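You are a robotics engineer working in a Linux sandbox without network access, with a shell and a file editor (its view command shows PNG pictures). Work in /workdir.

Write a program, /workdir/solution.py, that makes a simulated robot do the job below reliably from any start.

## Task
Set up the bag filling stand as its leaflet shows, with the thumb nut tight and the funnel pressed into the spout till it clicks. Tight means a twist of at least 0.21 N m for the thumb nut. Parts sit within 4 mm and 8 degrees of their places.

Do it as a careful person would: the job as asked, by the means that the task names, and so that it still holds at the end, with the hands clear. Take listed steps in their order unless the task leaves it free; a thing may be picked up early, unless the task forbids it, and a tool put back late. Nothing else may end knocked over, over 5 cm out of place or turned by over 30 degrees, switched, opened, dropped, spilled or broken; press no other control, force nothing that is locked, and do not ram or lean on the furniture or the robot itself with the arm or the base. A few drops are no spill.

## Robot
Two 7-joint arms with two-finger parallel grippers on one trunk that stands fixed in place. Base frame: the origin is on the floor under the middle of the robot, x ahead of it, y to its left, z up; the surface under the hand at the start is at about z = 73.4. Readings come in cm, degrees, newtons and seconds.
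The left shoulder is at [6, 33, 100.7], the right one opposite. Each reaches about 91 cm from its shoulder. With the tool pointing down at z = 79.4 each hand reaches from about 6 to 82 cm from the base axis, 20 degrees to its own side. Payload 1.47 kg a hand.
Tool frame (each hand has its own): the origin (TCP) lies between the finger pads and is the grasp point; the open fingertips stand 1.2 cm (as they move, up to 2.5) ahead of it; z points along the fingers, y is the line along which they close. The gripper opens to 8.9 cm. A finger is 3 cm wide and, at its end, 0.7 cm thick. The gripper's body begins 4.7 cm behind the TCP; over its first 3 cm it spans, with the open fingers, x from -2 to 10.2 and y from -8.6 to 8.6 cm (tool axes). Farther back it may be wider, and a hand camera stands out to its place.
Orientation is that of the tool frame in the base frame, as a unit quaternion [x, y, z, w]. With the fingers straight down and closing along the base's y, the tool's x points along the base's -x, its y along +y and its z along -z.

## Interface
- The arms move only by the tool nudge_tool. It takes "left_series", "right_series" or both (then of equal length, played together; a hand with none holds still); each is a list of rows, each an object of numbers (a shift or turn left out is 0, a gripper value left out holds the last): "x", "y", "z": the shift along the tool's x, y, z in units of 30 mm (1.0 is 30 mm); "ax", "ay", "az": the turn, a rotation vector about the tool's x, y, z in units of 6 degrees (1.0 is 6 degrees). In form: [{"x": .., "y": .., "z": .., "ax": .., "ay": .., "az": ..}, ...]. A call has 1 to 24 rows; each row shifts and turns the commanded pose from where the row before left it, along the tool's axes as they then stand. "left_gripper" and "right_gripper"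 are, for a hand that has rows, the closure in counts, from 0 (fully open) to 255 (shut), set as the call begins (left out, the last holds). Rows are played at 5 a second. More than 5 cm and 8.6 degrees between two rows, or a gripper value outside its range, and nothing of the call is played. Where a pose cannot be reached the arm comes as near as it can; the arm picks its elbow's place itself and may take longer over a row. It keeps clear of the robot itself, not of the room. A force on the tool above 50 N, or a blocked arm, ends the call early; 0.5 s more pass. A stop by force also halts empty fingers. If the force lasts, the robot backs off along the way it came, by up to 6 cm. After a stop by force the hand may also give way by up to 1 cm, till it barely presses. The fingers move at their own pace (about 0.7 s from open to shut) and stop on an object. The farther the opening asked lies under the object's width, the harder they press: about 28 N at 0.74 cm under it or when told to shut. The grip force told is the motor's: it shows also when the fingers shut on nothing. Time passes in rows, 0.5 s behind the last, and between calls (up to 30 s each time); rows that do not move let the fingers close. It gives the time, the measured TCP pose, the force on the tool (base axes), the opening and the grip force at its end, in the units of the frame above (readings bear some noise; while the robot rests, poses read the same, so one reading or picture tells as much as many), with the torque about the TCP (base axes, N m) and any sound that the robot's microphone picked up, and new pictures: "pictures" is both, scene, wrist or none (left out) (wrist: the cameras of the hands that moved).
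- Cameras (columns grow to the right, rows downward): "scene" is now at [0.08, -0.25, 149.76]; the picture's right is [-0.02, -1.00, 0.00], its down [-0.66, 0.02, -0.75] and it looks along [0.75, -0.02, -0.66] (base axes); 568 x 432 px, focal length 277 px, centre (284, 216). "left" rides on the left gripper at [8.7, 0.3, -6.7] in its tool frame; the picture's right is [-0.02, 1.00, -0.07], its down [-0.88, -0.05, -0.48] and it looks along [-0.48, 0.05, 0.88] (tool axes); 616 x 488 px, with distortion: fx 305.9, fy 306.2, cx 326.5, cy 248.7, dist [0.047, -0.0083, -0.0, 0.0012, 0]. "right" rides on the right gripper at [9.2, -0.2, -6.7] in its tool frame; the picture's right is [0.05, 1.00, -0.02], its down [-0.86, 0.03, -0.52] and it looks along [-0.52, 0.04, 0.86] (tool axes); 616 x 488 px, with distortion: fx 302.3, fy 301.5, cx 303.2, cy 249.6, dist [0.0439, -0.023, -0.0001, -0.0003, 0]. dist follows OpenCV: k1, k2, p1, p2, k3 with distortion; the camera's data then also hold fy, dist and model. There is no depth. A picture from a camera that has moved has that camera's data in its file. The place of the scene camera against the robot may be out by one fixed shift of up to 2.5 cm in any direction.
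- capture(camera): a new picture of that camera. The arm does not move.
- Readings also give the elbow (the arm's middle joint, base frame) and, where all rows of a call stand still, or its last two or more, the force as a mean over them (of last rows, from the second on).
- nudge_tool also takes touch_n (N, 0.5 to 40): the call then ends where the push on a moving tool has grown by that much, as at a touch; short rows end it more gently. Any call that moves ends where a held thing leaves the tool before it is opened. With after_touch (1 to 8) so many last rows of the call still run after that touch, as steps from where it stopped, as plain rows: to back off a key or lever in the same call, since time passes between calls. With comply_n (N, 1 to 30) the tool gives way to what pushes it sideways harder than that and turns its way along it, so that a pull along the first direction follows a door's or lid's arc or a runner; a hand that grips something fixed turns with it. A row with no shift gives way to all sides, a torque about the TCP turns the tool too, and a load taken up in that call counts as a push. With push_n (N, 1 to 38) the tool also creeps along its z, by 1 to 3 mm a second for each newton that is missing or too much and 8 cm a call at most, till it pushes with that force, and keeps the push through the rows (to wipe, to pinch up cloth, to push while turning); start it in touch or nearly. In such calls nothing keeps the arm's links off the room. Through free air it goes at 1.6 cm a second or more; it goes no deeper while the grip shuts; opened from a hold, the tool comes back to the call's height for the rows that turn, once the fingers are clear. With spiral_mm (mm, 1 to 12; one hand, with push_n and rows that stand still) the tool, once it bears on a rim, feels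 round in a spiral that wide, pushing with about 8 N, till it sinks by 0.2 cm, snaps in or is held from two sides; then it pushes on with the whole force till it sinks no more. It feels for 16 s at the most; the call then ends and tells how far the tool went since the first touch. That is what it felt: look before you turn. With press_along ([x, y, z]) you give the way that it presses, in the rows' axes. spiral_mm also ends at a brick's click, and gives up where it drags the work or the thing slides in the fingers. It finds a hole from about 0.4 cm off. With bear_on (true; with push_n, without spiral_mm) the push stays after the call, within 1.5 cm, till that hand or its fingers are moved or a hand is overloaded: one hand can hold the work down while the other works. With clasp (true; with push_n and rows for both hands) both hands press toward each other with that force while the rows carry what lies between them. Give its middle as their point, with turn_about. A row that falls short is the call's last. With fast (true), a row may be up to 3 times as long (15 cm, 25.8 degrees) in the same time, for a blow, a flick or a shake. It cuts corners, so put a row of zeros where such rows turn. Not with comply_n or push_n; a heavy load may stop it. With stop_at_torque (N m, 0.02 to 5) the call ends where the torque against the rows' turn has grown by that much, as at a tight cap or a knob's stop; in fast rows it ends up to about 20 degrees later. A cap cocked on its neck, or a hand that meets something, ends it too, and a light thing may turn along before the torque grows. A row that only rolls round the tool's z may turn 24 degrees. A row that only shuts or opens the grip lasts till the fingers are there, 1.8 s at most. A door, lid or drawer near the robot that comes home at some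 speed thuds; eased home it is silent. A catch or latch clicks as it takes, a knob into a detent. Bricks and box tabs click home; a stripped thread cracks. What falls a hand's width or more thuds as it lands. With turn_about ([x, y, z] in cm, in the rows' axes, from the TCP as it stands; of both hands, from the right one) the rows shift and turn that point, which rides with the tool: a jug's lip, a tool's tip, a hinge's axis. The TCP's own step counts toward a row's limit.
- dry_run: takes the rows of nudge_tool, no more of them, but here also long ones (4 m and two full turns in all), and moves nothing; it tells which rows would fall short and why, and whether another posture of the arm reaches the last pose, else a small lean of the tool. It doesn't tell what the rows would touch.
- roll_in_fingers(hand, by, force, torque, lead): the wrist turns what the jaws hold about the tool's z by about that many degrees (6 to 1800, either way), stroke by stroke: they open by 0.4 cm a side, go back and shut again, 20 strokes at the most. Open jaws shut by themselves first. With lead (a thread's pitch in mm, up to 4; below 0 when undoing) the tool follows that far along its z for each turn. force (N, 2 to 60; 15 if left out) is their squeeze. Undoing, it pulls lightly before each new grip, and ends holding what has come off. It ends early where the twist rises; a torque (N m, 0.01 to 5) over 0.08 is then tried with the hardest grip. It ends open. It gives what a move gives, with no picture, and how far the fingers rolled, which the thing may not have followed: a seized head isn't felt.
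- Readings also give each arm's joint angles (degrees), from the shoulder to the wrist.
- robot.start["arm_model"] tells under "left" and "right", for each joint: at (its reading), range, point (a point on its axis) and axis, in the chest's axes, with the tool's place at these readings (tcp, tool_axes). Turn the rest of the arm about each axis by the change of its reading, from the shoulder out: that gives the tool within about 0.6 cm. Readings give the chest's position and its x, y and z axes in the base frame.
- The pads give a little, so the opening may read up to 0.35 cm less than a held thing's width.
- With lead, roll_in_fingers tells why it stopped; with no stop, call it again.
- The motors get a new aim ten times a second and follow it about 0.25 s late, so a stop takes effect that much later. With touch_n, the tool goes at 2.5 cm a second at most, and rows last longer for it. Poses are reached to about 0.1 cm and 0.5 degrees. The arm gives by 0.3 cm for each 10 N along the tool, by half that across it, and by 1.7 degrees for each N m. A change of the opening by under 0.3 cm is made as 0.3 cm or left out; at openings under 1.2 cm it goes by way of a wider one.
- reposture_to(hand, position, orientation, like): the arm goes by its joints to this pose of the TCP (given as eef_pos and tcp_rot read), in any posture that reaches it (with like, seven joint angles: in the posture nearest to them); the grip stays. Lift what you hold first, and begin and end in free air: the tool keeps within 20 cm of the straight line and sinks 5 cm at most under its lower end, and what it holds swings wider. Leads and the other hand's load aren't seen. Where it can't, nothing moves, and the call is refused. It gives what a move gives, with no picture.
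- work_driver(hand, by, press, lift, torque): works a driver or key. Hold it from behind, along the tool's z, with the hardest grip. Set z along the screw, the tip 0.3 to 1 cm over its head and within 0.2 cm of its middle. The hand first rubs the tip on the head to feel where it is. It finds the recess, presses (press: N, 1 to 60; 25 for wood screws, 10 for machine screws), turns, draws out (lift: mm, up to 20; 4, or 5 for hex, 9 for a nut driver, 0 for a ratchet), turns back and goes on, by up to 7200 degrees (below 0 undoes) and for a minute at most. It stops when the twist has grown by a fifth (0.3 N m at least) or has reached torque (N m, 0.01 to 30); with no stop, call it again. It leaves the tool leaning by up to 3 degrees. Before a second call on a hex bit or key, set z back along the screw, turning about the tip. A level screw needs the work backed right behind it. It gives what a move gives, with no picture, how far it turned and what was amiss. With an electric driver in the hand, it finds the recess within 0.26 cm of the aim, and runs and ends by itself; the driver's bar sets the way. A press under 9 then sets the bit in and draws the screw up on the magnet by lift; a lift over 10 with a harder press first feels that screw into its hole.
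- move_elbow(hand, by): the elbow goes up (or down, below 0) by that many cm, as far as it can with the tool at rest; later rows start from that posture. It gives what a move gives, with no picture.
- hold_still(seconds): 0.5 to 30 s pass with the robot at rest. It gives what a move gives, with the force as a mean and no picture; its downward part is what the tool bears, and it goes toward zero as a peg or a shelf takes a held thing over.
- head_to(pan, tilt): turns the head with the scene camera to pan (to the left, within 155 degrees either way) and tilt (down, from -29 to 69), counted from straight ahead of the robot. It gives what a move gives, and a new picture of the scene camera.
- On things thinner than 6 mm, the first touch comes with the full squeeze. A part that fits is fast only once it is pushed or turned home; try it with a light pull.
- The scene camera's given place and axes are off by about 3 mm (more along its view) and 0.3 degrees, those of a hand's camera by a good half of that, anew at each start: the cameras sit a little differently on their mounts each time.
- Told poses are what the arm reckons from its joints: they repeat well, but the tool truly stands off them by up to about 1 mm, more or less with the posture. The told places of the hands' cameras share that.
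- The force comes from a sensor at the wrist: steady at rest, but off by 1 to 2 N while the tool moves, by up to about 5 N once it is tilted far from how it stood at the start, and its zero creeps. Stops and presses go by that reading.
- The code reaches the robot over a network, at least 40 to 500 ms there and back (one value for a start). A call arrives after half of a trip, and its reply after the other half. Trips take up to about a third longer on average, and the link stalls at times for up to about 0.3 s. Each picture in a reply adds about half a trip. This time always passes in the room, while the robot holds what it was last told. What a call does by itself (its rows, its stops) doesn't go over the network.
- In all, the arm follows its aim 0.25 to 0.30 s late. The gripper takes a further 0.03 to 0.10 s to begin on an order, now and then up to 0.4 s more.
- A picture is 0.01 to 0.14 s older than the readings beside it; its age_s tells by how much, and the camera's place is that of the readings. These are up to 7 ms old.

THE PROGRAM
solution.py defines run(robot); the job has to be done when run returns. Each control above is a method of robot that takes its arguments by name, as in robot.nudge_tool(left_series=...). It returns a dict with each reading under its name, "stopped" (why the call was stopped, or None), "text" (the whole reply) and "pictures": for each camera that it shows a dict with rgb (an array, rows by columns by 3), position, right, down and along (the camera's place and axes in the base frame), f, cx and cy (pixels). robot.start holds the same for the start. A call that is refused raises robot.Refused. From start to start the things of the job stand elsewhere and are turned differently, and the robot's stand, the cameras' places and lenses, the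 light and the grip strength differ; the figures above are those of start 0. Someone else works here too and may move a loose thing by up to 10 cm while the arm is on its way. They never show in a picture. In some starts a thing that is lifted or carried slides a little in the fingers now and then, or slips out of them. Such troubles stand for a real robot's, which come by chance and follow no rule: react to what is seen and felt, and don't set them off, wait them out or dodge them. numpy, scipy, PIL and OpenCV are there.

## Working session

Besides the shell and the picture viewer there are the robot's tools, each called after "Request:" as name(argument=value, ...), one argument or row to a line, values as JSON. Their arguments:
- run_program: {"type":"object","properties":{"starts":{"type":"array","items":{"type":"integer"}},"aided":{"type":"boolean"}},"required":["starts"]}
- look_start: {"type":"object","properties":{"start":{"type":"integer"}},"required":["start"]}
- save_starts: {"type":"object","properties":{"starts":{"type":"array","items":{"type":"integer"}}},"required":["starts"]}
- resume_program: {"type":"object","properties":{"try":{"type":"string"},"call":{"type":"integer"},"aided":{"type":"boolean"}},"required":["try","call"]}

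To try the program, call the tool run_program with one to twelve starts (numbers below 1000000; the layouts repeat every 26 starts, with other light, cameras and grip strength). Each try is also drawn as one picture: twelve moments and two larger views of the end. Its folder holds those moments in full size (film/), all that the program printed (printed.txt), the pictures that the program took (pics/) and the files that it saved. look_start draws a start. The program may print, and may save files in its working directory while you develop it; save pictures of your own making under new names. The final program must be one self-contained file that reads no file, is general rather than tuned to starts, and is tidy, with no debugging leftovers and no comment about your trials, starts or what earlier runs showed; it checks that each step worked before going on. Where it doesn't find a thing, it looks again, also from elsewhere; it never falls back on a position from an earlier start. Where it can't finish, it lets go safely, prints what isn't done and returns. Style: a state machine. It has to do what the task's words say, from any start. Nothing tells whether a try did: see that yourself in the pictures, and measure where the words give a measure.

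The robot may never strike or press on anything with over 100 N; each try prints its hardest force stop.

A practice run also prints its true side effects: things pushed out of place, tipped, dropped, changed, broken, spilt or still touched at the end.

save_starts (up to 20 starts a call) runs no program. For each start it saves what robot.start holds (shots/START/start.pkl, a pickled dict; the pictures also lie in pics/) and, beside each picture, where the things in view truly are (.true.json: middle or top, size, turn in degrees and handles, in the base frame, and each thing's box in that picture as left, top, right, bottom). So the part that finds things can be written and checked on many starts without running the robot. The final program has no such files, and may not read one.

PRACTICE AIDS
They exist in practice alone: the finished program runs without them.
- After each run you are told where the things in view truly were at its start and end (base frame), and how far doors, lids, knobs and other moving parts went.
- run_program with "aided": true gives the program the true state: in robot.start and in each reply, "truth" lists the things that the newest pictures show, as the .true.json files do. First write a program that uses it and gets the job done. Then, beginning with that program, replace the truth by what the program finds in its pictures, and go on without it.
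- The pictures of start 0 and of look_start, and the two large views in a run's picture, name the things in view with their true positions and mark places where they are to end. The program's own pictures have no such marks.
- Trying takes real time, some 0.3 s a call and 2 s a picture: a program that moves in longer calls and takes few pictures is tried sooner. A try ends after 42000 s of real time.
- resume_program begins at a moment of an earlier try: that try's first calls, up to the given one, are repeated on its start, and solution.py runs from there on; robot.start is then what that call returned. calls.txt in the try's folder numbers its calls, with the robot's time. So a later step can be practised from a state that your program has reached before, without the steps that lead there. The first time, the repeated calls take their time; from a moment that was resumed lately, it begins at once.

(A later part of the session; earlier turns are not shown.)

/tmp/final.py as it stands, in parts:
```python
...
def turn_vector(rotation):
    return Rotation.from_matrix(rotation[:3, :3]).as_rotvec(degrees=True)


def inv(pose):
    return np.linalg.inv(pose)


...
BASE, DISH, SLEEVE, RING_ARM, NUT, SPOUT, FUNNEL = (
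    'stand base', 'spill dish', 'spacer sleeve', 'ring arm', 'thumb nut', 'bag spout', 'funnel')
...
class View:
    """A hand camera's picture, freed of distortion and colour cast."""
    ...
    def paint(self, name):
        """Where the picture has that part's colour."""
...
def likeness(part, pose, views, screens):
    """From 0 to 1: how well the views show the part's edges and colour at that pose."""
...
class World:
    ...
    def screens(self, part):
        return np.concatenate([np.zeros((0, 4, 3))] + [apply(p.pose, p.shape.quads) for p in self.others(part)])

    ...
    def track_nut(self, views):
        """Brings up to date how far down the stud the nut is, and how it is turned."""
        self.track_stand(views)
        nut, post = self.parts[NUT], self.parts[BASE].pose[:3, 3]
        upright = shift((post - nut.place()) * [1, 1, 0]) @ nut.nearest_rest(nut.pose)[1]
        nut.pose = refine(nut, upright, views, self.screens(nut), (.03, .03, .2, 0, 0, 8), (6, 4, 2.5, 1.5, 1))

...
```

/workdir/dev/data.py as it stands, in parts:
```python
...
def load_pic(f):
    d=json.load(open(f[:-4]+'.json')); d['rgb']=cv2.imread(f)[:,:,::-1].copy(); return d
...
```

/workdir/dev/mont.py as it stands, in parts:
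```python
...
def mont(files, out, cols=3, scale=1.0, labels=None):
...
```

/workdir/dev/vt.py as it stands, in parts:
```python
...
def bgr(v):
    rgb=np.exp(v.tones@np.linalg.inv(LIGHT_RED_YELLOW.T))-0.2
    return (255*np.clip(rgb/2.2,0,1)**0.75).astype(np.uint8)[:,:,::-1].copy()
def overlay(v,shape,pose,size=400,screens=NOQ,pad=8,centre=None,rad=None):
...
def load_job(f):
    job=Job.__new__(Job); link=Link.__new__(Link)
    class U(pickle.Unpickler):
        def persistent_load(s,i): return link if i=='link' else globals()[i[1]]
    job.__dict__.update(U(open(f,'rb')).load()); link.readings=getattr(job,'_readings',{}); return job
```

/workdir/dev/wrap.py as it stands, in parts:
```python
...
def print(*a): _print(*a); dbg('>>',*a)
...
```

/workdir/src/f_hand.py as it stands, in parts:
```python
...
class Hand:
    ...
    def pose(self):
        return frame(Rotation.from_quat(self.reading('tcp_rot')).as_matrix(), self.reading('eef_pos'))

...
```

```bash
cd /workdir && ls runs/016_start2/pics | head -50 | tr '\n' ' '; ls runs/016_start2/*.pkl | xargs -n1 basename | tr '\n' ' '; cat dev/data.py dev/mont.py; cat runs/016_start2/pics/$(ls runs/016_start2/pics | grep json | tail -1)
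```

```text
063_left.json 063_left.png 064_right.json 064_right.png 065_left.json 065_left.png 071_left.json 071_left.png 075_left.json 075_left.png 083_left.json 083_left.png 086_left.json 086_left.png 088_left.json 088_left.png 090_left.json 090_left.png 096_left.json 096_left.png 098_left.json 098_left.png 103_left.json 103_left.png 112_left.json 112_left.png 114_left.json 114_left.png 116_left.json 116_left.png 119_left.json 119_left.png 125_left.json 125_left.png 128_left.json 128_left.png 132_left.json 132_left.png 141_left.json 141_left.png 143_left.json 143_left.png 147_right.json 147_right.png 149_right.json 149_right.png 155_right.json 155_right.png 157_right.json 157_right.png st_050_carry.pkl st_054_align.pkl st_062_insert.pkl st_065_inspect.pkl st_068_choose.pkl st_076_carry.pkl st_078_align.pkl st_084_insert.pkl st_089_inspect.pkl st_092_choose.pkl st_101_carry.pkl st_103_align.pkl st_111_insert.pkl st_115_inspect.pkl st_118_choose.pkl st_127_carry.pkl st_129_align.pkl st_136_insert.pkl st_139_inspect.pkl st_142_choose.pkl st_142_reach_nut.pkl st_145_turn_nut.pkl st_153_turn_nut.pkl st_163_turn_nut.pkl st_173_turn_nut.pkl st_183_turn_nut.pkl st_193_turn_nut.pkl st_203_turn_nut.pkl st_211_turn_nut.pkl st_221_turn_nut.pkl st_231_turn_nut.pkl st_241_turn_nut.pkl st_257_choose.pkl st_266_carry.pkl st_268_align.pkl st_276_insert.pkl st_279_inspect.pkl st_282_choose.pkl st_290_carry.pkl st_292_align.pkl st_297_insert.pkl st_307_inspect.pkl st_310_choose.pkl st_310_press_funnel.pkl st_335_choose.pkl import pickle, cv2, numpy as np, glob
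RUNS={0:'011_start0',1:'012_start1',3:'012_start3',6:'012_start6',9:'012_start9',11:'012_start11'}
def load_log(s):
    L=pickle.load(open(f'/workdir/runs/{RUNS[s]}/log.pkl','rb'))
    for e in L: e['pic']['rgb']=cv2.imdecode(e['pic']['rgb'],1)
    return L
import json
def load_pic(f):
    d=json.load(open(f[:-4]+'.json')); d['rgb']=cv2.imread(f)[:,:,::-1].copy(); return d
def load_any(S):
    if S in RUNS: return load_log(S)
    from scipy.spatial.transform import Rotation
    st=pickle.load(open(f'/workdir/shots/{S}/start.pkl','rb')); T={}
    for f in glob.glob(f'/workdir/shots/{S}/pics/*.true.json'): T.update({o['name']:o for o in json.load(open(f))['things']})
    def cam(p): M=np.eye(4); M[:3,:3]=np.transpose([p['right'],p['down'],p['along']]); M[:3,3]=p['position']; return M
    L=[]
    for f in sorted(glob.glob(f'/workdir/runs/011_start{S}/pics/*t.png')):
        side=f[:-4].split('_')[-1]; t=np.eye(4); t[:3,:3]=Rotation.from_quat(st[side+'_tcp_rot']).as_matrix(); t[:3,3]=st[side+'_eef_pos']
        p=load_pic(f); first='/000_' in f
        L.append(dict(tag='start' if first else 'survey',side=side,pic=p,tool=cam(p)@np.linalg.inv(cam(st['pictures'][side]))@t,opening=8.87 if first else .5,truth=T))
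    return L
import sys, cv2, numpy as np
def mont(files, out, cols=3, scale=1.0, labels=None):
    ims=[cv2.imread(f) if isinstance(f,str) else f for f in files]
    h=max(i.shape[0] for i in ims); w=max(i.shape[1] for i in ims)
    rows=(len(ims)+cols-1)//cols
    M=np.zeros((rows*h,cols*w,3),np.uint8)
    for k,i in enumerate(ims):
        r,c=divmod(k,cols); M[r*h:r*h+i.shape[0],c*w:c*w+i.shape[1]]=i
        lab=labels[k] if labels else (files[k][-40:] if isinstance(files[k],str) else '')
        cv2.putText(M,lab,(c*w+3,r*h+14),0,0.45,(0,255,255),1)
    if scale!=1: M=cv2.resize(M,None,fx=scale,fy=scale,interpolation=cv2.INTER_AREA if scale<1 else cv2.INTER_CUBIC)
    cv2.imwrite(out,M)
if __name__=='__main__':
    mont(sys.argv[4:],sys.argv[1],int(sys.argv[2]),float(sys.argv[3]))
{"position": [65.29, 1.44, 107.56], "right": [0.5534, -0.8329, 0.0039], "down": [-0.6872, -0.4539, 0.5672], "along": [-0.4707, -0.3166, -0.8235], "f": 339.7, "cx": 295.8, "cy": 237.9, "fy": 339.6, "dist": [0.0427, -0.0164, 0.0012, 0.0016, 0], "model": "radial", "age_s": 0.039}
```

```bash
cd /workdir && cat > /tmp/t.py <<'E'
exec(open('/workdir/dev/vt.py').read())
F=sorted(glob.glob('runs/016_start2/pics/*left.png')); F=[f for f in F if abs(load_pic(f)['position'][2]-98.5)<1.2 and int(f.split('/')[-1][:3])>170][:4]
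ims=[]
for f,n in zip(F,(153,163,173,183)):
    j=load_job('runs/016_start2/st_%d_turn_nut.pkl'%n); w=j.world; v=View(j.hand,load_pic(f)); nut=w.parts[NUT]
    p0=nut.pose; w.track_nut([v]); print(f,turn_vector(nut.pose@inv(p0)),likeness(nut,nut.pose,[v],w.screens(nut)))
    ims.append(overlay(v,nut.shape,nut.pose,320,w.screens(nut),pad=25))
    pm=v.paint(NUT); ims.append(cv2.resize(np.uint8(bgr(v)*(0.5+0.5*pm[...,None])+pm[...,None]*[0,0,0]),(404,320)))
mont(ims,'/tmp/o.png',4)
E
timeout 100 python3 /tmp/t.py
```

```text
runs/016_start2/pics/184_left.png [-0.   -0.   -1.36] 0.07304081076875665
runs/016_start2/pics/195_left.png [ 0.   -0.   -0.06] 0.42602619013246523
runs/016_start2/pics/206_left.png [-0.   -0.   -0.58] 0.7226645374980556
runs/016_start2/pics/217_left.png [-0.  -0.   0.8] 0.4430521127816241
```

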